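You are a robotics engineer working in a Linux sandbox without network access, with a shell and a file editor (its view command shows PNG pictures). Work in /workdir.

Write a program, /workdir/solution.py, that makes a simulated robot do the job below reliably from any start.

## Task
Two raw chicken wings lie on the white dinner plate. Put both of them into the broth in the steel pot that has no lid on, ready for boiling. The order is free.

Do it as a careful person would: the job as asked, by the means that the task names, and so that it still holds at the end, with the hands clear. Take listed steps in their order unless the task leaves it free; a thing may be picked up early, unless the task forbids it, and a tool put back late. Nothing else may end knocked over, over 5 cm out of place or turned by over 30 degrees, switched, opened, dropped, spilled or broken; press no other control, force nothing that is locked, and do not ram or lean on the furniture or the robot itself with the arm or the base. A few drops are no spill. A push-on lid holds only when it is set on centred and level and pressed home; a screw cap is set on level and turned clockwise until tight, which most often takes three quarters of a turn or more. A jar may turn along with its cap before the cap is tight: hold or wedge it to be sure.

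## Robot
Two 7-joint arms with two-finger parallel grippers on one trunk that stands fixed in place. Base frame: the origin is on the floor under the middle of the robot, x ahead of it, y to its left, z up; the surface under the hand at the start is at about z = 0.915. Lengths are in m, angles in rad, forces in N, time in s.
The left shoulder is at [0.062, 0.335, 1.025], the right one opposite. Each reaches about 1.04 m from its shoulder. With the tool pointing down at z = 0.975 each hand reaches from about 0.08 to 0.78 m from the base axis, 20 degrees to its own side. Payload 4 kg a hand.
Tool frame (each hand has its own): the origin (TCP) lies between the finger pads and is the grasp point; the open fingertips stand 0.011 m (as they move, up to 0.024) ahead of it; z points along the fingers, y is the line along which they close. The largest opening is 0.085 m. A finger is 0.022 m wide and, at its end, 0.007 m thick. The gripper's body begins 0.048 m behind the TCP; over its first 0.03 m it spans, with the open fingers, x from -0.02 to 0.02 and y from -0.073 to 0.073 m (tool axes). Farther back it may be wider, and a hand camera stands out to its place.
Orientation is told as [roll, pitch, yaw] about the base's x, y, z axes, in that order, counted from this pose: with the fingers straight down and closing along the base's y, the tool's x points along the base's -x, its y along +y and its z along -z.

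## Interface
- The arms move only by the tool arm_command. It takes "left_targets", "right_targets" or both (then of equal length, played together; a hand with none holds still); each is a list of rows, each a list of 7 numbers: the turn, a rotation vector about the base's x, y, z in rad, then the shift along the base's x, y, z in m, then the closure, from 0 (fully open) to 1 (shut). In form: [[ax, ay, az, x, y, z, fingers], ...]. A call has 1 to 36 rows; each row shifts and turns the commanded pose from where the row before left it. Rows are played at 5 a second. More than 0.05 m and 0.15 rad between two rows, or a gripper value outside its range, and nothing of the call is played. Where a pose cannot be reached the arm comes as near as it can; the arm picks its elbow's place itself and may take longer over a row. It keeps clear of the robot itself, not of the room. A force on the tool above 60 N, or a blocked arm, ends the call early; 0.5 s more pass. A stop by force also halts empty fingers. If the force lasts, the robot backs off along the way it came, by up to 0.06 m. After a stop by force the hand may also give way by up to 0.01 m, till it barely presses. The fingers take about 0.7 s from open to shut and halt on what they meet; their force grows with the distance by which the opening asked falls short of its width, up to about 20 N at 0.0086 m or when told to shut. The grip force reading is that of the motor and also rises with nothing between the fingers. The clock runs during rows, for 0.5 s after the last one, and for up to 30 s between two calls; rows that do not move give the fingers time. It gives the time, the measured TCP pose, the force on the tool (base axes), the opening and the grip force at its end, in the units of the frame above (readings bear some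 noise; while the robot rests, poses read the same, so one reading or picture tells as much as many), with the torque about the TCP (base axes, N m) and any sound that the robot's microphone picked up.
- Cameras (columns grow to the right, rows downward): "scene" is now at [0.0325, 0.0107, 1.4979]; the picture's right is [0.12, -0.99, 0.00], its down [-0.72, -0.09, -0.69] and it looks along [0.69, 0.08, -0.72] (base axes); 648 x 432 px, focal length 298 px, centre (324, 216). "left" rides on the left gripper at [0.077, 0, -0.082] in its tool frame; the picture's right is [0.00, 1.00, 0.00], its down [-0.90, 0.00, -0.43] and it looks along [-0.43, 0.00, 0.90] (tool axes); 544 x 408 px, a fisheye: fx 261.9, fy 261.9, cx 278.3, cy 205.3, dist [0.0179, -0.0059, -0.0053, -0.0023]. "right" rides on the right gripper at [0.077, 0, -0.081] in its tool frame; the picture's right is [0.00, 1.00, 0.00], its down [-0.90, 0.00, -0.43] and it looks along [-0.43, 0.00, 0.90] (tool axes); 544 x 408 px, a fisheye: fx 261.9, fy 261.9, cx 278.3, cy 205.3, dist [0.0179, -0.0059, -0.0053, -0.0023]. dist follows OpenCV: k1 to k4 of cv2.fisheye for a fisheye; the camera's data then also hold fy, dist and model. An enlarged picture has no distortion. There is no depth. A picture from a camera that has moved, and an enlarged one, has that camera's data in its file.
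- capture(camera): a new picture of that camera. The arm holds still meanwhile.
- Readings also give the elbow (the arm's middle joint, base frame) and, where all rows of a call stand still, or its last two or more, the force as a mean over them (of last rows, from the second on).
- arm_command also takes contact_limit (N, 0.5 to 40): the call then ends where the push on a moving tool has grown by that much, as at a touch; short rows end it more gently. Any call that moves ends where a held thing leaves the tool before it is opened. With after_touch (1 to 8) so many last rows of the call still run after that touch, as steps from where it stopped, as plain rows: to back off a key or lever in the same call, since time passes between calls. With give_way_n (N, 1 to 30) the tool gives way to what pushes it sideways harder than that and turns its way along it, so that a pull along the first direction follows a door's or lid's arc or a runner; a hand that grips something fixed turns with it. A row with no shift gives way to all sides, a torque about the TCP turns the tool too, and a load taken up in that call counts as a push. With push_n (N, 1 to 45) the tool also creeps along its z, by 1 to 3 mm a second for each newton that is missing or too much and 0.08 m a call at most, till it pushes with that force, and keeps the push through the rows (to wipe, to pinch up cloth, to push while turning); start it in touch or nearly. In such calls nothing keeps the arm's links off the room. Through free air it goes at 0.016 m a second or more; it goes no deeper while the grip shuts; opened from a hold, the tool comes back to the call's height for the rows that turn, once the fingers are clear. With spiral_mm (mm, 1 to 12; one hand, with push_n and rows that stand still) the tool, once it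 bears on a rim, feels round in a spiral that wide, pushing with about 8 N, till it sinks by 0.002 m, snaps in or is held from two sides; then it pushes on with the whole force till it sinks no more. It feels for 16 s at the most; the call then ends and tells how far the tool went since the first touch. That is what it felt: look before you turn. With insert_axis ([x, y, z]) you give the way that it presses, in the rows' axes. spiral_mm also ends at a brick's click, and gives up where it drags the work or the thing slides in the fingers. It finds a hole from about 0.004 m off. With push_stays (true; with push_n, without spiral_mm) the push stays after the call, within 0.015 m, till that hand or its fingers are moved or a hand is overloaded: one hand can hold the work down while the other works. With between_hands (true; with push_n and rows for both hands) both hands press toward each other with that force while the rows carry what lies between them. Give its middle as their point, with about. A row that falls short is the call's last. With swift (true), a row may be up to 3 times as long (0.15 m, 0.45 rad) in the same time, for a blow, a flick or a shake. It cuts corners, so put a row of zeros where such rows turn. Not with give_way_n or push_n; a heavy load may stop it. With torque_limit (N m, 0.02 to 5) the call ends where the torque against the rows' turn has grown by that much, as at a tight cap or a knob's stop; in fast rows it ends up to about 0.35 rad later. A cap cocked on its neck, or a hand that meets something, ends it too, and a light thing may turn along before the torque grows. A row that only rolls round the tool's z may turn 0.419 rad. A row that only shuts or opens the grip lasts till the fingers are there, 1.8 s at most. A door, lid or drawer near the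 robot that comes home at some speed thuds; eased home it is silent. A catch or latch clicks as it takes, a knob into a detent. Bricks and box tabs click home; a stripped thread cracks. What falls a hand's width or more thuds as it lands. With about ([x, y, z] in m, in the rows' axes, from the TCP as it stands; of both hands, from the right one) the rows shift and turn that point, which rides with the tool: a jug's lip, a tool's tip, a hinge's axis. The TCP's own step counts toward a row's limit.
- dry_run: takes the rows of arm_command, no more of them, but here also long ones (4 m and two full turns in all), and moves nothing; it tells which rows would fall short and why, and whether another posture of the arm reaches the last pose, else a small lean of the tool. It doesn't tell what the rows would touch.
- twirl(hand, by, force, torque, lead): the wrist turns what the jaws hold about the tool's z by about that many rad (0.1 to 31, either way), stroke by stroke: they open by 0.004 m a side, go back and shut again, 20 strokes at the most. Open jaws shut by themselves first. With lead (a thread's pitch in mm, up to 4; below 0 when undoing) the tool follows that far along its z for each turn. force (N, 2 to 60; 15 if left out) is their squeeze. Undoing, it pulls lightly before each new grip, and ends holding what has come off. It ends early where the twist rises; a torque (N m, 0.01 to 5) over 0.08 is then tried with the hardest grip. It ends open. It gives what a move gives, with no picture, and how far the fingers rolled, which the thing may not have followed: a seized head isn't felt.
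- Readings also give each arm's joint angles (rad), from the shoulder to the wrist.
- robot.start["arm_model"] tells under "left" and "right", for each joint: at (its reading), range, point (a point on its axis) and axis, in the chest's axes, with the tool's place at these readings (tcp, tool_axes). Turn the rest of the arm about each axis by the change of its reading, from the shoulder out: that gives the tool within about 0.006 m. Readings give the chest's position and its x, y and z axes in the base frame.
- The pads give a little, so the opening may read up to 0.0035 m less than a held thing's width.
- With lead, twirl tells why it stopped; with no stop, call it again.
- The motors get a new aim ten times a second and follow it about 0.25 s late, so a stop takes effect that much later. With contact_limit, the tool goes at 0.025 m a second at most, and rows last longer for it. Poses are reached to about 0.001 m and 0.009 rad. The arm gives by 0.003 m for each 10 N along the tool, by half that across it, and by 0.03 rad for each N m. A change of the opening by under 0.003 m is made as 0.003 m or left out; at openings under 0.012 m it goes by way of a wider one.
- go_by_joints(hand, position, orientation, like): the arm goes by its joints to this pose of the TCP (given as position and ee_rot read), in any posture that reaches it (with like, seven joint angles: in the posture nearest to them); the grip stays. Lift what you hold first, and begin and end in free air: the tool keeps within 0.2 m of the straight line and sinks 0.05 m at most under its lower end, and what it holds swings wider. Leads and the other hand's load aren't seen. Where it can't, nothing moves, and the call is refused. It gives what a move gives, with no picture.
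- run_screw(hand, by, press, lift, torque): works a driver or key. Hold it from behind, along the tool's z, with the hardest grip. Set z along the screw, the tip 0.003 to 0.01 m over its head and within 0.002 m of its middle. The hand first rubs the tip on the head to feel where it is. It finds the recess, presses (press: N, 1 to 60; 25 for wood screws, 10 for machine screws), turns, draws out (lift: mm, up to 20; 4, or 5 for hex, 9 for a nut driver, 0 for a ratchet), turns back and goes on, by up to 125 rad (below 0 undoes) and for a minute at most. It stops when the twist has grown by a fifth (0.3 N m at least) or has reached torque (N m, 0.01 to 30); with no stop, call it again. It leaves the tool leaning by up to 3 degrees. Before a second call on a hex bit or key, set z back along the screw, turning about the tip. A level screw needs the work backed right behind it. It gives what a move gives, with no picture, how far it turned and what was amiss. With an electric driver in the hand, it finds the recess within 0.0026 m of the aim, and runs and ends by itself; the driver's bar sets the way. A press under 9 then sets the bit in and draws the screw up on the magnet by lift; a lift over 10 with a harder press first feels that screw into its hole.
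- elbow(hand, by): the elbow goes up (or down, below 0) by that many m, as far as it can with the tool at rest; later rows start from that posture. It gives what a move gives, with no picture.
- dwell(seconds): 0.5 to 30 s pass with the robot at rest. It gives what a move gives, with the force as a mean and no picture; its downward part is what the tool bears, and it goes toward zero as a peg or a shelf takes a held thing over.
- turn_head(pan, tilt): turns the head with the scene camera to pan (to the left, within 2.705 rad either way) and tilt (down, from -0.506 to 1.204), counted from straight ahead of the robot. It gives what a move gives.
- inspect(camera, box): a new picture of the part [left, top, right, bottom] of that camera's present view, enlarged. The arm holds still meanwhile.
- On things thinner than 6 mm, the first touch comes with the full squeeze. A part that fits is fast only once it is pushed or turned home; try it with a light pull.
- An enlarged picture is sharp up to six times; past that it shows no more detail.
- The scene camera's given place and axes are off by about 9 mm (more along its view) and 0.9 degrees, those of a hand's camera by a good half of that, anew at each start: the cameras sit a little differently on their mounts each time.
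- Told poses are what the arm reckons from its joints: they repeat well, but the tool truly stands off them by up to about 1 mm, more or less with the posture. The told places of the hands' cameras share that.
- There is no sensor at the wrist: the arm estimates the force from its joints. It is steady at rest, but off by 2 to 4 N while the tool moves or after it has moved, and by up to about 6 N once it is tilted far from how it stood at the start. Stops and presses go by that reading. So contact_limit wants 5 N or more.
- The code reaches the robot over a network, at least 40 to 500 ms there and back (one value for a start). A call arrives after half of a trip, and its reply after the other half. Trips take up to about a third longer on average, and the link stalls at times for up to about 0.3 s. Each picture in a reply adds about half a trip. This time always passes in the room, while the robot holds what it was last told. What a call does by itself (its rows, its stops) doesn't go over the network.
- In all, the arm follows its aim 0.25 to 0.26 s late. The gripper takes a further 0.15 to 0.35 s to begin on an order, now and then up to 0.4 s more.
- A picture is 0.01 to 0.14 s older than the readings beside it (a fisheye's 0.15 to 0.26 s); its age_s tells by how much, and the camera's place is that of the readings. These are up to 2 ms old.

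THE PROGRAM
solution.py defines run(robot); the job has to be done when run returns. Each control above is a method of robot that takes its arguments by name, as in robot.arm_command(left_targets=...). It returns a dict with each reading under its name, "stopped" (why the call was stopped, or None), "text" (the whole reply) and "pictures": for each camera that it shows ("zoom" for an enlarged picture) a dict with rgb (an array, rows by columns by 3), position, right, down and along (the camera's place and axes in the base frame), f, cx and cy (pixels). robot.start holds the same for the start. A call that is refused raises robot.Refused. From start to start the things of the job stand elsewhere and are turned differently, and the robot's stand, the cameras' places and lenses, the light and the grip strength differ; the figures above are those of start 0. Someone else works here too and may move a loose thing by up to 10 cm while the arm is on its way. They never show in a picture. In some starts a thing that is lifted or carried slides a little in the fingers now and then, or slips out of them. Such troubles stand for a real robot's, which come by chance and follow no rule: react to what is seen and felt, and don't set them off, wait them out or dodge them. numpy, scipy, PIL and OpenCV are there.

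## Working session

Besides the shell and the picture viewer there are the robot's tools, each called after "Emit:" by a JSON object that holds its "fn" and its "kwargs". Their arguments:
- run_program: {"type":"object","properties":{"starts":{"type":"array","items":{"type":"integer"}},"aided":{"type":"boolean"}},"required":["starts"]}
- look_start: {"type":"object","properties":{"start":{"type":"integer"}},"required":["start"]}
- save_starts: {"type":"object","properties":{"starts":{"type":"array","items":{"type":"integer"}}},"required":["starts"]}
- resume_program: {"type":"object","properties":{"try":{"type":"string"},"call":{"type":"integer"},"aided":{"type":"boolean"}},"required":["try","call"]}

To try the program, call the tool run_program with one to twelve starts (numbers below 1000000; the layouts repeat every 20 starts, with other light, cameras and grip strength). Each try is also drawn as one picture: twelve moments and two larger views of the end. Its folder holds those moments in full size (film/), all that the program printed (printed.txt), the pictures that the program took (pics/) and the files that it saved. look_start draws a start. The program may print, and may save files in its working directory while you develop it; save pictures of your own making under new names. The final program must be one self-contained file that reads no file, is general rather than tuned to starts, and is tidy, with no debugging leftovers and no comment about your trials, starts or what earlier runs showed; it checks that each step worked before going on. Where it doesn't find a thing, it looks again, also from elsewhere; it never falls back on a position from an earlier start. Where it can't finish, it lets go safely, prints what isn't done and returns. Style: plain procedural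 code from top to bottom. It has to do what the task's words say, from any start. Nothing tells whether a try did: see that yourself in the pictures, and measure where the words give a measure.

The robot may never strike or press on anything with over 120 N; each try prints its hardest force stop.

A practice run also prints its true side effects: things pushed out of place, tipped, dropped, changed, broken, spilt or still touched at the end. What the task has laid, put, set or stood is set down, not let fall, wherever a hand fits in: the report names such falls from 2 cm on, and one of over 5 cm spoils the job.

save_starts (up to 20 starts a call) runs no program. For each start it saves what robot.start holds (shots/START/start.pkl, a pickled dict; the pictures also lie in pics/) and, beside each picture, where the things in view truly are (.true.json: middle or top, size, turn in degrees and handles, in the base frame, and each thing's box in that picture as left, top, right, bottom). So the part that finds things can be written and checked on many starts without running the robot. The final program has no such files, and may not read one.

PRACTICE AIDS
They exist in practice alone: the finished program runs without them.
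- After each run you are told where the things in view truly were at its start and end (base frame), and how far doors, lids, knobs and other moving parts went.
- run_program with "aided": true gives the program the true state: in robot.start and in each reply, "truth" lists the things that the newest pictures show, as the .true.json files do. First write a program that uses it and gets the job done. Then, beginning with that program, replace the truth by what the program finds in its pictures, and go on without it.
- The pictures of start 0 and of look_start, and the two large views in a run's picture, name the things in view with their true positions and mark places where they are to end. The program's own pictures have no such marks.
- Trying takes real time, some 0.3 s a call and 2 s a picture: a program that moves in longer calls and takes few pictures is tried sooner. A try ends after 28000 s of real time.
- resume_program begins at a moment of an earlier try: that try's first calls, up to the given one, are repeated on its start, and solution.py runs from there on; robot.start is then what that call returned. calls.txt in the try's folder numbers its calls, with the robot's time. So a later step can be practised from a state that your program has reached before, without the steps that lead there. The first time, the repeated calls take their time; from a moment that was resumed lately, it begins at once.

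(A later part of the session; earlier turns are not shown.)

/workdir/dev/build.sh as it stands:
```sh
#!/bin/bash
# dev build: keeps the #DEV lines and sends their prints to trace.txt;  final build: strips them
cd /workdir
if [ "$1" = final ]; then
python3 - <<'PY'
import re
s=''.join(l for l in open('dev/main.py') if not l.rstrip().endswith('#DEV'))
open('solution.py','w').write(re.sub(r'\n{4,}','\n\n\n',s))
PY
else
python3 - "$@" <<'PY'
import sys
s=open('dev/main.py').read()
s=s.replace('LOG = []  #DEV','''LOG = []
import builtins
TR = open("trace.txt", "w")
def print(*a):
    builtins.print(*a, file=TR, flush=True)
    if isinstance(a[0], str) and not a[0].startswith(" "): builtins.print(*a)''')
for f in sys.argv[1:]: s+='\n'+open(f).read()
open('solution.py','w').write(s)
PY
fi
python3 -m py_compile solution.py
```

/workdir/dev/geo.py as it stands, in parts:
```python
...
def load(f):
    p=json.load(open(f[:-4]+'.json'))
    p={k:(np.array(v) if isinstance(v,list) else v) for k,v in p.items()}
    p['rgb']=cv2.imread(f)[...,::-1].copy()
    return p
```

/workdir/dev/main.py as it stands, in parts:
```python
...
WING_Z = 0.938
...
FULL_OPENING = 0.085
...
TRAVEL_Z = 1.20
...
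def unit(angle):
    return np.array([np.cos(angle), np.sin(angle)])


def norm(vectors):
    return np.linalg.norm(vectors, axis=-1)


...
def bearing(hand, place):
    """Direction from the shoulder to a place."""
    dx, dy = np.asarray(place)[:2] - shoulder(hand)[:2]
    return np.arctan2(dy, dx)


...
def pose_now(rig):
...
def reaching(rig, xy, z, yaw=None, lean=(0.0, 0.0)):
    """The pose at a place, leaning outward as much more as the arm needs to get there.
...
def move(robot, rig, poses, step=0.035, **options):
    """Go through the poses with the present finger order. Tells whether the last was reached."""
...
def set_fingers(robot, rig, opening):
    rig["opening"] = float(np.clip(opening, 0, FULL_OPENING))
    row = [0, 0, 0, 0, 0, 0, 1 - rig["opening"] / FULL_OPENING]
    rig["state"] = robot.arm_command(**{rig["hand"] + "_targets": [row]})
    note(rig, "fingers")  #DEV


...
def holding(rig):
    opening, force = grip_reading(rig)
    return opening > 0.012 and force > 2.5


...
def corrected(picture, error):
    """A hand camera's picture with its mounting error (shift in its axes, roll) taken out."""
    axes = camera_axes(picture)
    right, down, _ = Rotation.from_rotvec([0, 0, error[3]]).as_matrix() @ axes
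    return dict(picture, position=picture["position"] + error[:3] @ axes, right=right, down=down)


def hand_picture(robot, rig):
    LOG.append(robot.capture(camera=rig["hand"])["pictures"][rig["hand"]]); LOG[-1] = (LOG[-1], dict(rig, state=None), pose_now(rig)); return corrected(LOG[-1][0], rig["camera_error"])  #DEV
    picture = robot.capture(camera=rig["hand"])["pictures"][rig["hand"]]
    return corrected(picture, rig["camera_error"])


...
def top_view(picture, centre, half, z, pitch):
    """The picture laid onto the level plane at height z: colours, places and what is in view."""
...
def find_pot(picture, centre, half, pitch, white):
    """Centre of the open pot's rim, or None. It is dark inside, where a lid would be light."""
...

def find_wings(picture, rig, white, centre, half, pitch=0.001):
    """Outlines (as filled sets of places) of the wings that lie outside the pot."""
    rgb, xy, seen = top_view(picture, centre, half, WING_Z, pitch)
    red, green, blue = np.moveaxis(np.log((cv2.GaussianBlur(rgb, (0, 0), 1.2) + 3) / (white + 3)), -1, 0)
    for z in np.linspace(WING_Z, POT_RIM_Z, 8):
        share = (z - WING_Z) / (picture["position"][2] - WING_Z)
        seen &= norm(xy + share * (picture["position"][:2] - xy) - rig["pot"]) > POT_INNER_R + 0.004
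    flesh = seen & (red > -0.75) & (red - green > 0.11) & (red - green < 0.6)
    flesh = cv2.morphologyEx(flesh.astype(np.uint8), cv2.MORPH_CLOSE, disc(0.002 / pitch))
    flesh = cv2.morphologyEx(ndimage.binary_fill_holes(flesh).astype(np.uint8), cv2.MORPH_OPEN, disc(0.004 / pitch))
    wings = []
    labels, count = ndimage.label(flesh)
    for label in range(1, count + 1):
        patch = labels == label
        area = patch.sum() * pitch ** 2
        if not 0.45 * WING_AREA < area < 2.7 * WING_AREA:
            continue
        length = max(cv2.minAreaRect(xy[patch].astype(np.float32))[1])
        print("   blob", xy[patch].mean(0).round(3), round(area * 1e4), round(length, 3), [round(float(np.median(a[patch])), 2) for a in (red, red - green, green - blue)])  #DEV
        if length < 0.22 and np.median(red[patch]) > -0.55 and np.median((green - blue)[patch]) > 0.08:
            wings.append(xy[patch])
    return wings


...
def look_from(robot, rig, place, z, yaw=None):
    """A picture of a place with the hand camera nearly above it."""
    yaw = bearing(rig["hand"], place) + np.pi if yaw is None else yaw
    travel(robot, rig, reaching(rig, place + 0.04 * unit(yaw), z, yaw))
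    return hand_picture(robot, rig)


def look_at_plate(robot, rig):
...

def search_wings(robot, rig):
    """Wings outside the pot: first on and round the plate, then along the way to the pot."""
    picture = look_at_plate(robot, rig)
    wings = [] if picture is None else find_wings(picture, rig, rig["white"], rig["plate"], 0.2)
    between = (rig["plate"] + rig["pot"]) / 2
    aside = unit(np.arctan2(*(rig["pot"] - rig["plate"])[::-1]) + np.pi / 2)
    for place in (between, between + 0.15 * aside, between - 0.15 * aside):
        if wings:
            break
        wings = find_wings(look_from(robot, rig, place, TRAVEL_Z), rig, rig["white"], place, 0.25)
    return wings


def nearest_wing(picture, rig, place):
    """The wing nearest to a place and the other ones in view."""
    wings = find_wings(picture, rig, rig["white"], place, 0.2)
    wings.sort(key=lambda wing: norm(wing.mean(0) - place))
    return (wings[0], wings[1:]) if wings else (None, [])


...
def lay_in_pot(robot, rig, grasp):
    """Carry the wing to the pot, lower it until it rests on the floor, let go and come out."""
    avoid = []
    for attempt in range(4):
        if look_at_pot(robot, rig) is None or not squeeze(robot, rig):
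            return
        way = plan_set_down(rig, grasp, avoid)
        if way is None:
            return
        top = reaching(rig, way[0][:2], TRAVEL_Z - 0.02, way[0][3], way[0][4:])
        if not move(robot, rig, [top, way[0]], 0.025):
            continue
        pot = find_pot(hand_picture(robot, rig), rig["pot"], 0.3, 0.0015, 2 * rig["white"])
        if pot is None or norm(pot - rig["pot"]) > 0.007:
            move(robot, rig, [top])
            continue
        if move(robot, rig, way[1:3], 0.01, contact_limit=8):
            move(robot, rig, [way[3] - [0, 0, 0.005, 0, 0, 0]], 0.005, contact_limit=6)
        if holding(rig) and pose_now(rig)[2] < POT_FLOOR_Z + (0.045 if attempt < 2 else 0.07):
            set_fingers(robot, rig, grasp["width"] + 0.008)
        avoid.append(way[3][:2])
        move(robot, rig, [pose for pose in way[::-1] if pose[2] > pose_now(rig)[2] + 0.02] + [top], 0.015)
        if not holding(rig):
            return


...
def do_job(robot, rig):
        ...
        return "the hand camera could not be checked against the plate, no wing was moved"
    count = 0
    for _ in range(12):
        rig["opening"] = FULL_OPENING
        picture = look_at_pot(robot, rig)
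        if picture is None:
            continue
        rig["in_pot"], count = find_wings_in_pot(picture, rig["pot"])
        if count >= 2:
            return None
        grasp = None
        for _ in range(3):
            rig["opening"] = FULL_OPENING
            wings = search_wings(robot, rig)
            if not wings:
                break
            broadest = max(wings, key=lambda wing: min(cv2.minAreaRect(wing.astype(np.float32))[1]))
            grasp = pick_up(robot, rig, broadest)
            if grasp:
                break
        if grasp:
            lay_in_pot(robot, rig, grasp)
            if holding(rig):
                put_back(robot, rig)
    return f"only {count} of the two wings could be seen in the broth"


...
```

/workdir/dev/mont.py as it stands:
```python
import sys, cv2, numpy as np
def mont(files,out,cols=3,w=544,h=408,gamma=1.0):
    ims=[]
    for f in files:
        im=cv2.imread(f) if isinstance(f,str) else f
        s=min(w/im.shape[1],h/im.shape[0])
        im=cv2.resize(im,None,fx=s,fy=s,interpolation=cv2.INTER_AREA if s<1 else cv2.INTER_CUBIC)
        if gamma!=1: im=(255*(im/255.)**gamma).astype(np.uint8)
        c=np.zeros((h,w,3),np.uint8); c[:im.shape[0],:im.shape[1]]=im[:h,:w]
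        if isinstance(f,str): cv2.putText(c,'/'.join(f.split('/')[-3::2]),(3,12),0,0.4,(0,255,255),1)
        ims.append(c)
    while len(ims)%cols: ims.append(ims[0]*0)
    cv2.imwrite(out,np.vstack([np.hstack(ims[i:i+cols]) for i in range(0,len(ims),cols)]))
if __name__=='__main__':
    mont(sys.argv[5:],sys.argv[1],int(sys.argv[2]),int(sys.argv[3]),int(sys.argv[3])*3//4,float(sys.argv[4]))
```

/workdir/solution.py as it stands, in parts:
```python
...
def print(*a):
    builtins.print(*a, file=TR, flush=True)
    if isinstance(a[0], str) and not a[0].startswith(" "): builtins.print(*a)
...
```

View /workdir/dev/o.png

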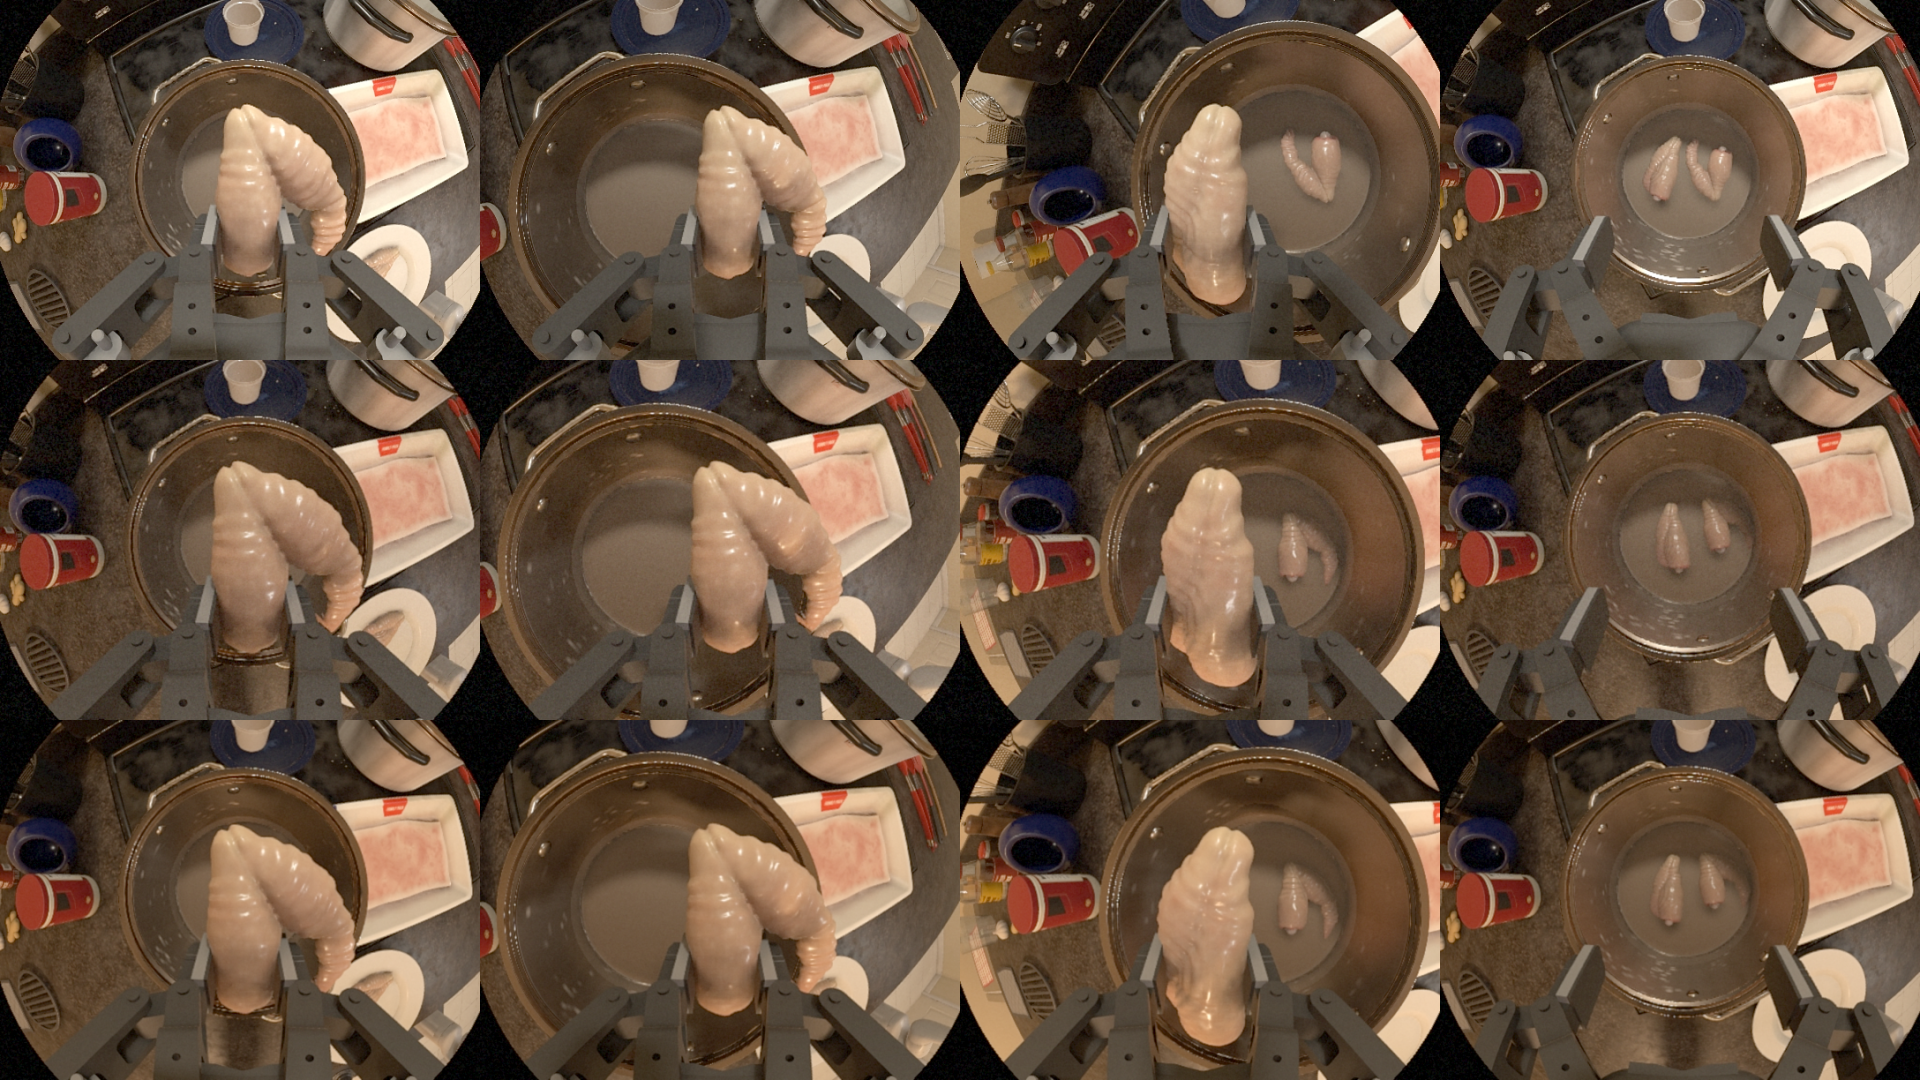

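```bash
cd /workdir && cat > dev/gb.py <<'E'
import pickle,sys,numpy as np,cv2
sys.path.insert(0,'dev')
from mont import mont
exec(open('dev/main.py').read())
ims=[]
for s in (21,22,23,24,25,26):
  L=pickle.load(open(f'runs/008_start{s}/log.pkl','rb'))
  i=[i for i,(p,r,pose) in enumerate(L) if abs(pose[2]-1.15)<0.004 and 'in_pot' in r][0]
  p,rig,pose=L[i]; p=corrected(p,rig['camera_error'])
  rgb,xy,seen=top_view(p,rig['plate']+[0.12,-0.08],0.25,WING_Z,0.001)
  red, green, blue = np.moveaxis(np.log((cv2.GaussianBlur(rgb, (0, 0), 1.2) + 3) / (rig['white'] + 3)), -1, 0)
  gb=cv2.GaussianBlur(green-blue,(0,0),2.5)
  flesh=seen & (red > -0.75) & (red - green > 0.11) & (red - green < 0.6)
  v=cv2.applyColorMap(np.clip((gb+0.05)/0.3*255,0,255).astype(np.uint8),cv2.COLORMAP_JET)*flesh[...,None]
  ims+= [rgb[::-1,::-1,::-1].astype(np.uint8),v[::-1,::-1].astype(np.uint8)]
mont(ims,'dev/o.png',4,450,450)
E
python3 dev/gb.py
```

```text
(no output)
```

View /workdir/dev/o.png

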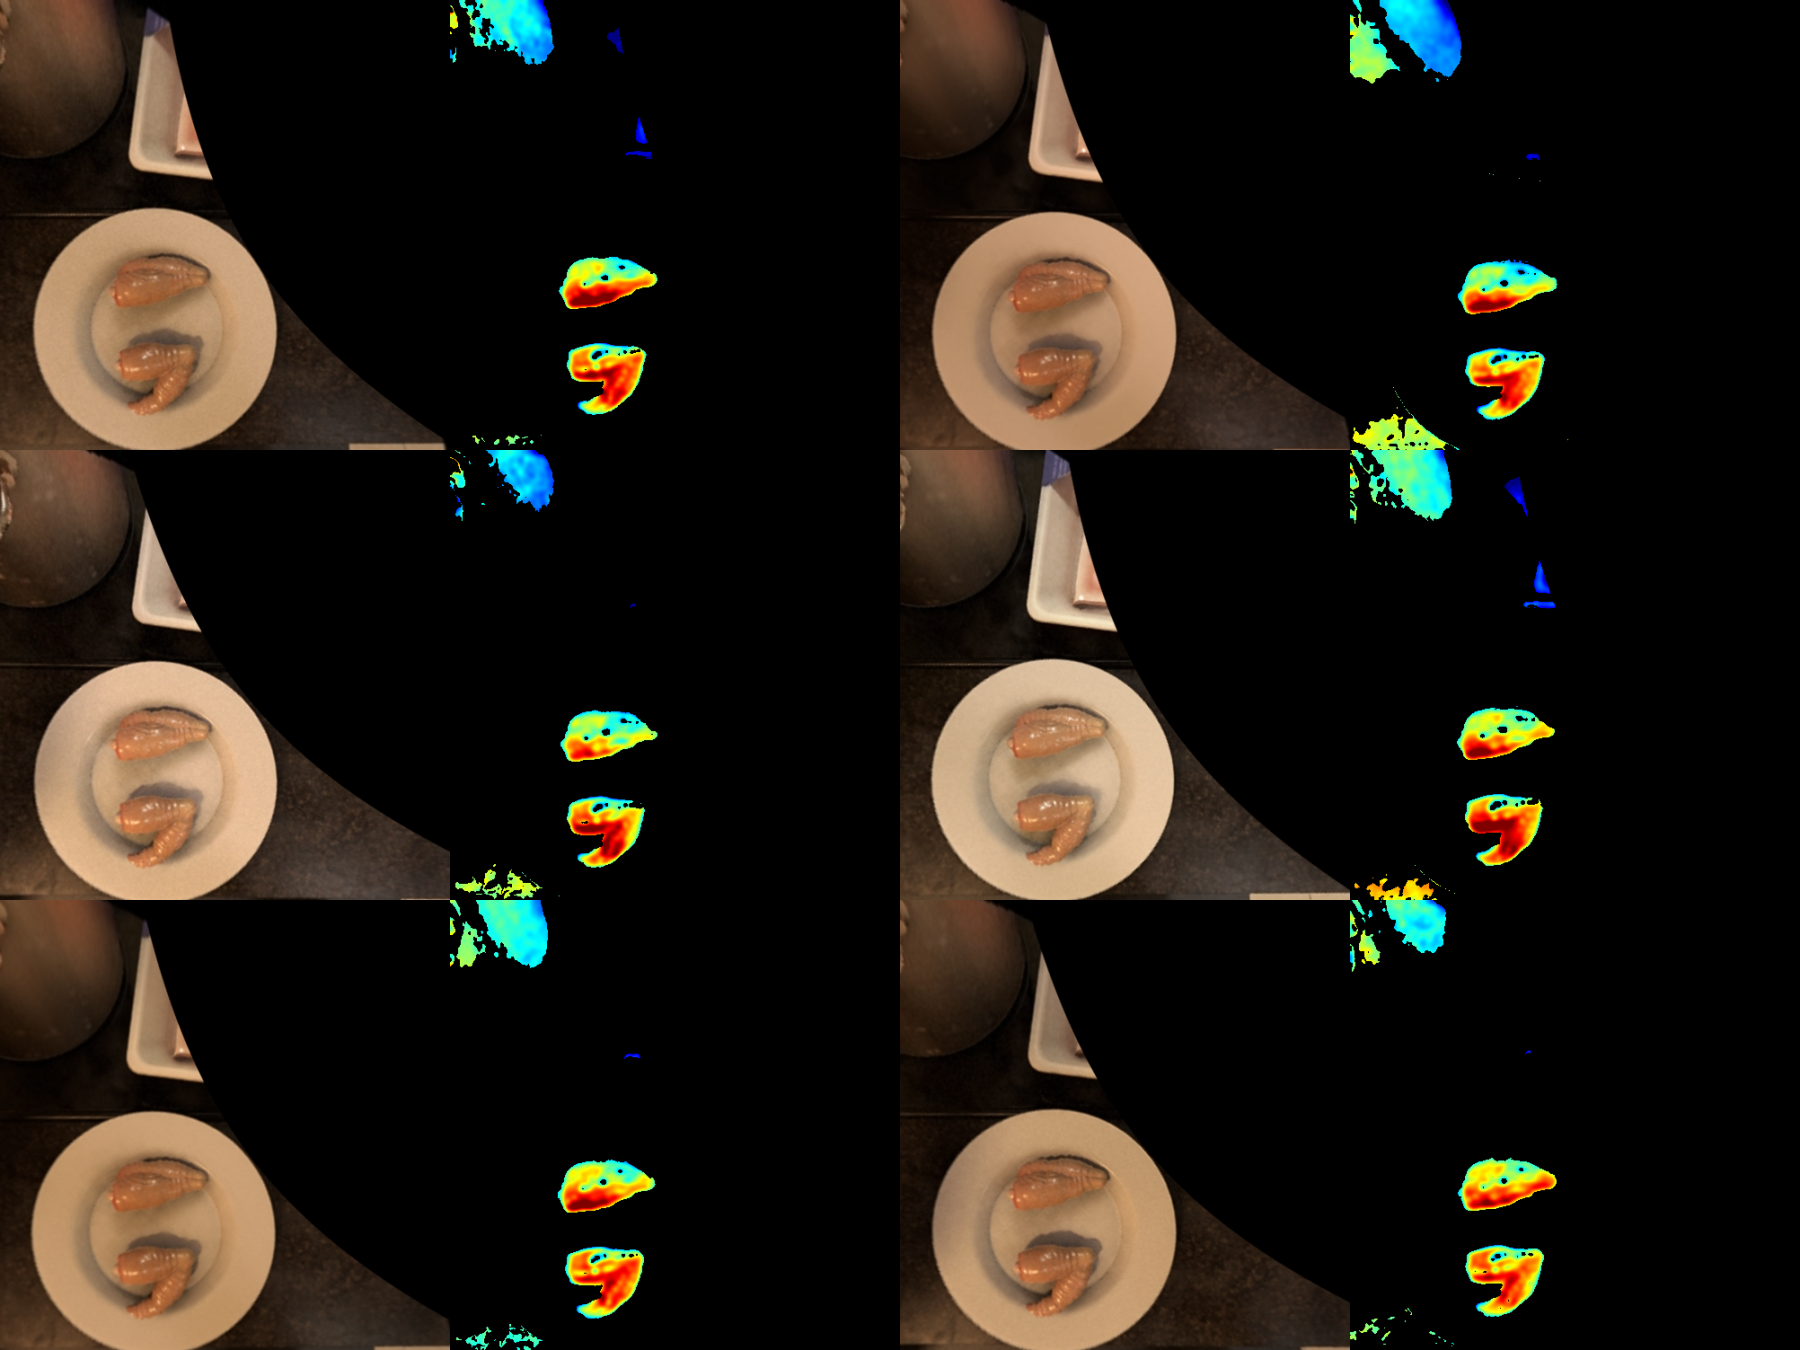

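```bash
cd /workdir && python3 - <<'E'
s=open('dev/main.py').read()
s=s.replace('''        pot = find_pot(hand_picture(robot, rig), rig["pot"], 0.3, 0.0015, 2 * rig["white"])
        if pot is None or norm(pot - rig["pot"]) > 0.007:
''','''        pot = find_pot(hand_picture(robot, rig), rig["pot"], 0.3, 0.0015, 2 * rig["white"])
        if pot is not None and norm(pot - rig["pot"]) > 0.007:
''')
s=s.replace('''def search_wings(robot, rig):
    """Wings outside the pot: first on and round the plate, then along the way to the pot."""
    picture = look_at_plate(robot, rig)
    wings = [] if picture is None else find_wings(picture, rig, rig["white"], rig["plate"], 0.2)
    between = (rig["plate"] + rig["pot"]) / 2
    aside = unit(np.arctan2(*(rig["pot"] - rig["plate"])[::-1]) + np.pi / 2)
    for place in (between, between + 0.15 * aside, between - 0.15 * aside):
        if wings:
            break
        wings = find_wings(look_from(robot, rig, place, TRAVEL_Z), rig, rig["white"], place, 0.25)
    return wings
''','''def wings_at_plate(robot, rig):
    picture = look_at_plate(robot, rig)
    return [] if picture is None else find_wings(picture, rig, rig["plate"], 0.2)


def wings_on_the_way(robot, rig):
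    """Look for a wing that has been moved off the plate or has fallen between plate and pot."""
    between = (rig["plate"] + rig["pot"]) / 2
    aside = unit(np.arctan2(*(rig["pot"] - rig["plate"])[::-1]) + np.pi / 2)
    for place in (between, between + 0.15 * aside, between - 0.15 * aside):
        wings = find_wings(look_from(robot, rig, place, TRAVEL_Z), rig, place, 0.25)
        if wings:
            return wings
    return []
''')
s=s.replace('def find_wings(picture, rig, white, centre, half, pitch=0.001):','def find_wings(picture, rig, centre, half, pitch=0.001):')
s=s.replace('(0, 0), 1.2) + 3) / (white + 3))','(0, 0), 1.2) + 3) / (rig["white"] + 3))')
s=s.replace('find_wings(picture, rig, rig["white"], place, 0.2)','find_wings(picture, rig, place, 0.2)')
s=s.replace('''        if count >= 2:
            return None
        grasp = None
        for _ in range(3):
            rig["opening"] = FULL_OPENING
            wings = search_wings(robot, rig)
            if not wings:
''','''        grasp = None
        for _ in range(3):
            rig["opening"] = FULL_OPENING
            wings = wings_at_plate(robot, rig)
            if count >= 2 and not wings:
                return None
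            wings = wings or wings_on_the_way(robot, rig)
            if not wings:
''')
open('dev/main.py','w').write(s)
E
cat > dev/t_drop.py <<'E'
import os
_rng = np.random.default_rng(int.from_bytes(os.urandom(4), "little"))
_look, _todo = look_at_pot, {"n": 0}
def look_at_pot(robot, rig):
    if holding(rig) and _todo.get("last") != len(rig["in_pot"]) > -1 and _todo["n"] < 2 and (_todo["n"] == 0 or len(rig["in_pot"])):
        _todo["n"] += 1
        t = _rng.uniform(0.25, 0.7)
        here = pose_now(rig)
        outward = unit(bearing(rig["hand"], rig["pot"]))
        goal = reaching(rig, rig["pot"] - 0.035 * outward, TRAVEL_Z, lean=0.35 * outward)
        top = reaching(rig, here[:2], TRAVEL_Z, here[3])
        move(robot, rig, [top, top + t * (goal - top)])
        print("TEST drop at", round(t, 2), pose_now(rig)[:3].round(3))
        o = rig["opening"]
        set_fingers(robot, rig, 0.08)
        set_fingers(robot, rig, o)
        return None
    return _look(robot, rig)
E
dev/build.sh dev/t_drop.py
```

```text
(no output)
```

Emit:
{"fn": "run_program", "kwargs": {"starts": [21,22,23,24,25,26]}}

```text
start 21: the program ran to its end; ended at 147 s after 78 calls; force stops 0; side effects: wing was dropped, not set down; chicken wing was let fall 24 cm into its place; picture: runs/009_start21/film.png
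truly, at the start (base frame, m): chicken wing middle [0.414, -0.12, 0.938]; stock pot middle [0.68, 0.033, 1.003], turned -90.0 degrees; chicken wing middle [0.317, -0.122, 0.936]; dinner plate middle [0.36, -0.12, 0.927], turned -90.0 degrees; salt canister lid middle [0.789, 0.327, 1.06], turned -28.0 degrees; trivet middle [0.62, 0.64, 0.924], turned -90.0 degrees; red salt canister middle [0.789, 0.327, 0.989], turned -28.0 degrees
truly, at the end (base frame, m): stock pot middle [0.68, 0.033, 1.003], turned -90.0 degrees; dinner plate middle [0.36, -0.12, 0.927], turned -90.0 degrees; foam meat tray middle [0.623, -0.281, 0.938], turned -97.0 degrees; soaked meat pad middle [0.622, -0.283, 0.922], its own corners [[0.566, -0.141, 0.921], [0.529, -0.397, 0.921], [0.669, -0.42, 0.928], [0.708, -0.168, 0.925]], 100% lying open; salt canister lid middle [0.789, 0.327, 1.06], turned -28.0 degrees
truly, parts that move: top pantry drawers pan drawer slides from 0 (shut) to 475 (open) mm: 0 at the start, 0 to 0 on the way, 0 at the end; left rear knob turns from 180 (shut) to 0 (open) degrees: 180 at the start, 180 to 180 on the way, 180 at the end; left front knob turns from 180 (shut) to 0 (open) degrees: 180 at the start, 180 to 180 on the way, 180 at the end; middle pantry drawers pan drawer slides from 0 (shut) to 475 (open) mm: 0 at the start, 0 to 0 on the way, 0 at the end; timer start button slides from 0 (shut) to 4 (open) mm: -0 at the start, -0 to -0 on the way, -0 at the end
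TEST drop at 0.4 [ 0.452 -0.039  1.2  ]
TEST drop at 0.67 [ 0.566 -0.007  1.2  ]
Both wings lie in the broth.

start 22: the program ran to its end; ended at 184 s after 102 calls; force stops 0; side effects: none; picture: runs/009_start22/film.png
truly, at the start (base frame, m): chicken wing middle [0.414, -0.07, 0.938]; stock pot middle [0.68, 0.083, 1.003], turned -90.0 degrees; chicken wing middle [0.317, -0.072, 0.936]; dinner plate middle [0.36, -0.07, 0.927], turned -90.0 degrees
truly, at the end (base frame, m): stock pot middle [0.68, 0.083, 1.003], turned -90.0 degrees; salt canister lid middle [0.789, 0.377, 1.06], turned -28.0 degrees; foam meat tray middle [0.625, -0.24, 0.938], turned -95.0 degrees; dinner plate middle [0.35, -0.077, 0.927], turned -93.0 degrees; soaked meat pad middle [0.623, -0.242, 0.923], its own corners [[0.562, -0.103, 0.921], [0.537, -0.361, 0.921], [0.676, -0.377, 0.927], [0.703, -0.123, 0.925]], 100% lying open
truly, parts that move: top pantry drawers pan drawer slides from 0 (shut) to 475 (open) mm: 0 at the start, 0 to 0 on the way, 0 at the end; left rear knob turns from 180 (shut) to 0 (open) degrees: 180 at the start, 180 to 180 on the way, 180 at the end; left front knob turns from 180 (shut) to 0 (open) degrees: 180 at the start, 180 to 180 on the way, 180 at the end; middle pantry drawers pan drawer slides from 0 (shut) to 475 (open) mm: 0 at the start, 0 to 0 on the way, 0 at the end; timer start button slides from 0 (shut) to 4 (open) mm: -0 at the start, -0 to -0 on the way, -0 at the end
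TEST drop at 0.67 [0.544 0.045 1.2  ]
TEST drop at 0.46 [0.514 0.017 1.2  ]
Both wings lie in the broth.

start 23: the program ran to its end; ended at 303 s after 208 calls; force stops 0; side effects: none; picture: runs/009_start23/film.png
truly, at the start (base frame, m): chicken wing middle [0.414, -0.02, 0.938]; stock pot middle [0.68, 0.133, 1.003], turned -90.0 degrees; chicken wing middle [0.317, -0.022, 0.936]; foam meat tray middle [0.623, -0.181, 0.938], turned -97.0 degrees; soaked meat pad middle [0.622, -0.183, 0.922], its own corners [[0.566, -0.041, 0.921], [0.529, -0.297, 0.921], [0.669, -0.32, 0.928], [0.708, -0.068, 0.925]], 100% lying open; dinner plate middle [0.36, -0.02, 0.927], turned -90.0 degrees; tongs middle [0.656, -0.545, 0.93], turned 0.0 degrees; top pantry drawers pan drawer middle [0.447, -0.08, 0.782], slid to 0.0 (shut 0.0, open 0.475)
truly, at the end (base frame, m): stock pot middle [0.68, 0.133, 1.003], turned -90.0 degrees; salt canister lid middle [0.789, 0.427, 1.06], turned -28.0 degrees; dinner plate middle [0.358, -0.016, 0.927], turned -94.0 degrees; tongs middle [0.656, -0.545, 0.93], turned 0.0 degrees
truly, parts that move: top pantry drawers pan drawer slides from 0 (shut) to 475 (open) mm: 0 at the start, 0 to 0 on the way, 0 at the end; left rear knob turns from 180 (shut) to 0 (open) degrees: 180 at the start, 180 to 180 on the way, 180 at the end; left front knob turns from 180 (shut) to 0 (open) degrees: 180 at the start, 180 to 180 on the way, 180 at the end; middle pantry drawers pan drawer slides from 0 (shut) to 475 (open) mm: 0 at the start, 0 to 0 on the way, 0 at the end; timer start button slides from 0 (shut) to 4 (open) mm: -0 at the start, -0 to -0 on the way, -0 at the end
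TEST drop at 0.36 [0.439 0.051 1.2  ]
TEST drop at 0.39 [0.47  0.052 1.198]
Both wings lie in the broth.

start 24: the program ran to its end; ended at 211 s after 122 calls; force stops 0; side effects: none; picture: runs/009_start24/film.png
truly, at the start (base frame, m): chicken wing middle [0.414, -0.12, 0.938]; stock pot middle [0.68, 0.033, 1.003], turned -90.0 degrees; chicken wing middle [0.317, -0.122, 0.936]; dinner plate middle [0.36, -0.12, 0.927], turned -90.0 degrees; salt canister lid middle [0.789, 0.327, 1.06], turned -28.0 degrees; trivet middle [0.62, 0.64, 0.924], turned -90.0 degrees; red salt canister middle [0.789, 0.327, 0.989], turned -28.0 degrees
truly, at the end (base frame, m): stock pot middle [0.68, 0.033, 1.003], turned -90.0 degrees; dinner plate middle [0.36, -0.12, 0.927], turned -90.0 degrees; foam meat tray middle [0.623, -0.281, 0.938], turned -97.0 degrees; soaked meat pad middle [0.622, -0.283, 0.922], its own corners [[0.566, -0.141, 0.921], [0.529, -0.397, 0.921], [0.669, -0.42, 0.928], [0.708, -0.168, 0.925]], 100% lying open; salt canister lid middle [0.789, 0.327, 1.06], turned -28.0 degrees
truly, parts that move: top pantry drawers pan drawer slides from 0 (shut) to 475 (open) mm: 0 at the start, 0 to 0 on the way, 0 at the end; left rear knob turns from 180 (shut) to 0 (open) degrees: 180 at the start, 180 to 180 on the way, 180 at the end; left front knob turns from 180 (shut) to 0 (open) degrees: 180 at the start, 180 to 180 on the way, 180 at the end; middle pantry drawers pan drawer slides from 0 (shut) to 475 (open) mm: 0 at the start, 0 to 0 on the way, 0 at the end; timer start button slides from 0 (shut) to 4 (open) mm: -0 at the start, -0 to -0 on the way, -0 at the end
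TEST drop at 0.29 [ 0.42  -0.057  1.2  ]
TEST drop at 0.3 [ 0.457 -0.087  1.2  ]
Both wings lie in the broth.

start 25: the program ran to its end; ended at 330 s after 226 calls; force stops 0; side effects: wing was dropped, not set down; chicken wing was let fall 24 cm into its place; picture: runs/009_start25/film.png
truly, at the start (base frame, m): chicken wing middle [0.414, -0.07, 0.938]; stock pot middle [0.68, 0.083, 1.003], turned -90.0 degrees; chicken wing middle [0.317, -0.072, 0.936]; dinner plate middle [0.36, -0.07, 0.927], turned -90.0 degrees; salt canister lid middle [0.789, 0.377, 1.06], turned -28.0 degrees; red salt canister middle [0.789, 0.377, 0.989], turned -28.0 degrees
truly, at the end (base frame, m): chicken wing middle [0.523, 0.023, 0.931]; stock pot middle [0.68, 0.083, 1.003], turned -90.0 degrees; chicken wing middle [0.649, 0.046, 0.936]; salt canister lid middle [0.789, 0.377, 1.06], turned -28.0 degrees; foam meat tray middle [0.627, -0.237, 0.938], turned -102.0 degrees; soaked meat pad middle [0.625, -0.238, 0.923], its own corners [[0.583, -0.092, 0.921], [0.523, -0.344, 0.921], [0.661, -0.378, 0.927], [0.72, -0.13, 0.925]], 100% lying open; dinner plate middle [0.36, -0.071, 0.927], turned -90.0 degrees
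truly, parts that move: top pantry drawers pan drawer slides from 0 (shut) to 475 (open) mm: 0 at the start, 0 to 0 on the way, 0 at the end; left rear knob turns from 180 (shut) to 0 (open) degrees: 180 at the start, 180 to 180 on the way, 180 at the end; left front knob turns from 180 (shut) to 0 (open) degrees: 180 at the start, 180 to 180 on the way, 180 at the end; middle pantry drawers pan drawer slides from 0 (shut) to 475 (open) mm: 0 at the start, 0 to 0 on the way, 0 at the end; timer start button slides from 0 (shut) to 4 (open) mm: -0 at the start, -0 to -0 on the way, -0 at the end
TEST drop at 0.55 [0.505 0.03  1.2  ]
TEST drop at 0.5 [0.523 0.013 1.199]
Not done: only 1 of the two wings could be seen in the broth.

start 26: the program ran to its end; ended at 243 s after 119 calls; force stops 0; side effects: none; picture: runs/009_start26/film.png
truly, at the start (base frame, m): chicken wing middle [0.414, -0.02, 0.938]; stock pot middle [0.68, 0.133, 1.003], turned -90.0 degrees; chicken wing middle [0.317, -0.022, 0.936]; foam meat tray middle [0.623, -0.181, 0.938], turned -97.0 degrees; soaked meat pad middle [0.622, -0.183, 0.922], its own corners [[0.566, -0.041, 0.921], [0.529, -0.297, 0.921], [0.669, -0.32, 0.928], [0.708, -0.068, 0.925]], 100% lying open; dinner plate middle [0.36, -0.02, 0.927], turned -90.0 degrees; tongs middle [0.656, -0.545, 0.93], turned 0.0 degrees; top pantry drawers pan drawer middle [0.447, -0.08, 0.782], slid to 0.0 (shut 0.0, open 0.475)
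truly, at the end (base frame, m): stock pot middle [0.68, 0.133, 1.003], turned -90.0 degrees; salt canister lid middle [0.789, 0.427, 1.06], turned -28.0 degrees; dinner plate middle [0.357, -0.017, 0.927], turned -87.0 degrees; tongs middle [0.656, -0.545, 0.93], turned 0.0 degrees
truly, parts that move: top pantry drawers pan drawer slides from 0 (shut) to 475 (open) mm: 0 at the start, 0 to 0 on the way, 0 at the end; left rear knob turns from 180 (shut) to 0 (open) degrees: 180 at the start, 180 to 180 on the way, 180 at the end; left front knob turns from 180 (shut) to 0 (open) degrees: 180 at the start, 180 to 180 on the way, 180 at the end; middle pantry drawers pan drawer slides from 0 (shut) to 475 (open) mm: 0 at the start, 0 to 0 on the way, 0 at the end; timer start button slides from 0 (shut) to 4 (open) mm: -0 at the start, -0 to -0 on the way, -0 at the end
TEST drop at 0.39 [0.454 0.055 1.199]
TEST drop at 0.46 [0.534 0.112 1.2  ]
Both wings lie in the broth.
```

```bash
cd /workdir && cat > dev/tr.sh <<'E'
#!/bin/bash
grep -vE "ring" $1/trace.txt | sed -e 's/stopped in row \([0-9]*\) (left hand): /STOP /; s/the force on the tool changed.*/touch/; s/; the commanded.*//; s/  */ /g' | cut -c1-150
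E
chmod +x dev/tr.sh; dev/tr.sh runs/009_start25 | awk '/TEST/{n++} n>=2' | head -90
```

```text
TEST drop at 0.5 [0.523 0.013 1.199]
144.5 fingers [ 0.523 0.014 1.2 2.298 0.194 -0.099] [-2.6, -0.5, -0.9] 0.08 0.0805 0.1 [('heard', 'thud')]
145.9 fingers [ 0.523 0.014 1.2 2.298 0.194 -0.099] [-2.8, -0.6, -0.8] 0.0341 0.0336 0.0 
147.7 move [ 0.651 0.096 1.2 2.756 0.343 -0.139] [-1.9, -1.1, -0.5] 0.085 0.0851 0.1 
 in pot [(array([0.649, 0.038]), 43)]
150.4 move [ 0.337 -0.04 1.15 2.218 0.007 0.005] [-2.3, -0.3, 0.7] 0.085 0.0851 0.1 
 blob [ 0.501 -0.01 ] 34 0.106 [-0.26, 0.19, 0.14]
 grasp 9.27 [ 0.494 -0.003 0.977 2.531 0.548 0.245] 0.046 0.062
152.4 move [ 0.47 0.014 1.16 2.527 -0.008 -0.003] [-2.5, -1.5, 0.8] 0.085 0.0851 0.0 
 blob [ 0.499 -0.015] 31 0.109 [-0.32, 0.19, 0.14]
 grasp 9.51 [ 0.5 -0.016 0.977 2.618 0.529 0.282] 0.037 0.053
154.5 move [ 0.45 -0.043 1.06 2.621 0.536 0.28 ] [-2.6, 0.0, 1.6] 0.053 0.0531 0.0 
155.5 move [ 0.467 -0.033 1.03 2.614 0.531 0.284] [-3.1, 0.2, 2.3] 0.053 0.0531 0.2 
 blob [ 0.497 -0.006] 38 0.118 [-0.4, 0.2, 0.14]
 blob [ 0.596 -0.153] 34 0.109 [-0.31, 0.23, -0.04]
159.1 move [ 0.501 -0.016 0.977 2.613 0.528 0.283] [-1.2, -1.7, 2.0] 0.053 0.0531 0.3 
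160.2 fingers [ 0.501 -0.017 0.977 2.622 0.526 0.287] [-1.3, -2.6, 1.1] 0.0314 0.0315 0.9 
161.0 move [ 0.501 -0.016 0.976 2.615 0.53 0.282] [-1.4, -3.0, 1.3] 0.0314 0.0315 0.5 
162.2 fingers [ 0.501 -0.016 0.977 2.606 0.532 0.278] [-1.5, -2.2, 1.5] 0.043 0.0437 0.0 
163.8 move [ 0.502 -0.017 0.969 2.616 0.53 0.278] [-0.1, -2.3, 3.3] 0.043 0.0432 0.1 STOP touch
164.5 move [ 0.501 -0.016 0.972 2.615 0.53 0.282] [-1.9, -1.2, 1.9] 0.043 0.0437 0.1 
165.7 fingers [ 0.501 -0.016 0.973 2.615 0.529 0.281] [-2.2, -1.6, 1.8] 0.0296 0.0304 2.4 
166.9 fingers [ 0.501 -0.016 0.973 2.616 0.531 0.281] [-2.0, -1.2, 3.3] 0.0201 0.0228 10.6 
168.3 move [ 0.489 -0.023 0.993 2.615 0.53 0.28 ] [-2.7, 0.1, -0.8] 0.0201 0.0216 6.9 
170.2 fingers [ 0.488 -0.023 0.993 2.617 0.531 0.278] [-2.2, -0.9, 0.5] 0.0146 0.0173 11.7 
171.4 move [ 0.461 -0.038 1.04 2.616 0.528 0.28 ] [-2.0, 0.3, -0.4] 0.0146 0.014 0.0 STOP the held thing left the tool
172.7 fingers [ 0.461 -0.038 1.041 2.616 0.528 0.28 ] [-2.4, 0.5, -0.2] 0.053 0.0529 0.0 
173.9 move [ 0.45 -0.042 1.059 2.616 0.528 0.28 ] [-1.2, 0.1, 1.3] 0.053 0.0529 0.1 
176.6 move [ 0.337 -0.04 1.149 2.215 0.004 0.001] [-1.2, -0.1, 0.7] 0.085 0.0849 0.1 
 blob [0.516 0.019] 45 0.103 [-0.36, 0.26, 0.2]
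179.5 move [ 0.482 0.041 1.161 2.545 -0.006 0.004] [-1.4, -0.6, 0.8] 0.085 0.0849 0.1 
 blob [0.519 0.023] 40 0.102 [-0.3, 0.26, 0.21]
182.6 move [ 0.338 -0.039 1.15 2.215 0.002 -0.005] [-1.5, -0.5, -0.4] 0.085 0.0849 0.0 
 blob [0.517 0.02 ] 45 0.104 [-0.36, 0.26, 0.2]
184.6 move [ 0.484 0.041 1.161 2.546 0.002 -0.001] [-2.9, -0.6, 0.8] 0.085 0.0849 0.1 
 blob [0.52 0.023] 41 0.103 [-0.17, 0.25, 0.19]
187.1 move [ 0.649 0.095 1.198 2.758 0.336 -0.138] [-2.7, 0.2, 0.7] 0.085 0.0849 0.0 
 in pot [(array([0.649, 0.037]), 42)]
189.8 move [ 0.339 -0.041 1.151 2.22 0.008 -0.003] [-2.3, -0.4, 0.6] 0.085 0.0849 0.0 
 blob [0.515 0.02 ] 45 0.103 [-0.36, 0.26, 0.2]
191.9 move [ 0.482 0.043 1.16 2.539 -0.006 -0.005] [-2.2, -1.3, 0.6] 0.085 0.0849 0.1 
 blob [0.518 0.022] 40 0.103 [-0.23, 0.25, 0.2]
194.0 move [ 0.336 -0.04 1.15 2.216 0.007 0.003] [-3.2, -0.2, 1.5] 0.085 0.0849 0.1 
 blob [0.516 0.019] 45 0.107 [-0.36, 0.26, 0.2]
196.8 move [ 0.484 0.041 1.159 2.538 -0.006 -0.005] [-2.1, -0.8, -0.1] 0.085 0.0849 0.1 
 blob [0.518 0.023] 40 0.102 [-0.29, 0.26, 0.21]
199.6 move [ 0.338 -0.041 1.15 2.22 0.004 0.003] [-0.6, 0.7, 0.0] 0.085 0.0849 0.0 
 blob [0.517 0.02 ] 45 0.104 [-0.37, 0.26, 0.19]
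202.4 move [ 0.483 0.043 1.161 2.541 -0.002 -0.001] [-2.9, -0.7, 0.4] 0.085 0.0849 0.1 
 blob [0.518 0.023] 40 0.103 [-0.25, 0.25, 0.2]
204.6 move [ 0.65 0.092 1.199 2.759 0.341 -0.137] [-2.5, -0.3, 1.1] 0.085 0.0849 0.0 
 in pot [(array([0.649, 0.035]), 43)]
207.4 move [ 0.335 -0.04 1.151 2.216 0.005 -0.003] [-0.1, 0.1, -0.1] 0.085 0.0849 0.1 
 blob [0.514 0.019] 44 0.104 [-0.37, 0.26, 0.2]
209.4 move [ 0.482 0.042 1.16 2.534 -0.003 -0.004] [-2.4, -0.4, 0.2] 0.085 0.0849 0.0 
 blob [0.519 0.022] 39 0.103 [-0.32, 0.25, 0.21]
212.4 move [ 0.337 -0.039 1.15 2.222 0.002 0.001] [-2.1, -0.4, 0.5] 0.085 0.0849 0.0 
 blob [0.517 0.02 ] 45 0.104 [-0.36, 0.26, 0.2]
214.4 move [ 0.485 0.042 1.16 2.541 -0.004 0.001] [-1.3, -0.2, 1.2] 0.085 0.0849 0.0 
 blob [0.52 0.022] 40 0.103 [-0.29, 0.25, 0.21]
216.4 move [ 0.338 -0.042 1.15 2.211 0.008 0.006] [-2.2, -1.1, -0.4] 0.085 0.0849 0.1 
 blob [0.516 0.019] 45 0.102 [-0.36, 0.25, 0.19]
219.4 move [ 0.483 0.04 1.16 2.543 -0.001 -0.007] [-1.0, -1.3, -0.1] 0.085 0.0849 0.1 
 blob [0.518 0.023] 39 0.1 [-0.33, 0.25, 0.21]
221.6 move [ 0.651 0.093 1.199 2.763 0.359 -0.143] [-2.2, 0.1, 1.1] 0.085 0.0849 0.1 
 in pot [(array([0.651, 0.036]), 43)]
225.2 move [ 0.338 -0.04 1.15 2.215 0.003 -0. ] [-2.9, 0.5, 0.9] 0.085 0.0849 0.0 
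 blob [0.517 0.02 ] 45 0.104 [-0.36, 0.26, 0.2]
228.0 move [ 0.483 0.044 1.161 2.543 -0. -0.004] [-3.5, 0.3, -0.1] 0.085 0.0849 0.1 
 blob [0.519 0.024] 41 0.102 [-0.25, 0.25, 0.2]
230.8 move [ 0.337 -0.041 1.149 2.218 0. 0. ] [-1.3, -0.1, 1.0] 0.085 0.0849 0.1 
 blob [0.517 0.02 ] 45 0.104 [-0.36, 0.26, 0.2]
233.1 move [ 0.484 0.044 1.16 2.54 -0.003 -0.004] [-3.0, 0.5, 0.7] 0.085 0.0849 0.0 
 blob [0.334 0.111] 21 0.067 [-0.62, 0.11, 0.09]
 blob [0.519 0.025] 40 0.1 [-0.2, 0.25, 0.2]
 blob [0.572 0.174] 20 0.108 [-0.57, 0.28, 0.43]
235.1 move [ 0.338 -0.041 1.15 2.222 0.008 0.008] [-2.6, 0.8, 0.4] 0.085 0.0849 0.0 
 blob [0.516 0.019] 45 0.104 [-0.37, 0.26, 0.2]
237.8 move [ 0.483 0.042 1.161 2.536 -0.003 -0.009] [-2.4, 0.1, 0.2] 0.085 0.0849 0.0 
 blob [0.344 0.102] 28 0.083 [-0.63, 0.11, 0.09]
 blob [0.519 0.024] 42 0.108 [-0.18, 0.25, 0.21]
 blob [0.572 0.174] 20 0.107 [-0.53, 0.28, 0.42]
240.2 move [ 0.652 0.093 1.199 2.767 0.361 -0.138] [-3.2, 0.3, 0.5] 0.085 0.0849 0.0 
 in pot [(array([0.65 , 0.037]), 43)]
243.7 move [ 0.336 -0.04 1.15 2.213 0.001 -0.006] [-1.9, 0.4, 0.6] 0.085 0.0849 0.1 
 blob [0.517 0.02 ] 45 0.104 [-0.35, 0.26, 0.2]
245.8 move [ 0.485 0.042 1.16 2.545 -0.003 -0.004] [-1.5, -0.1, 1.6] 0.085 0.0849 0.0 
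 blob [0.519 0.023] 40 0.103 [-0.24, 0.25, 0.2]
 blob [0.57 0.173] 18 0.104 [-0.59, 0.29, 0.44]
247.8 move [ 0.338 -0.04 1.15 2.218 0.007 0.008] [-2.2, -0.9, 0.9] 0.085 0.0849 0.0 
```

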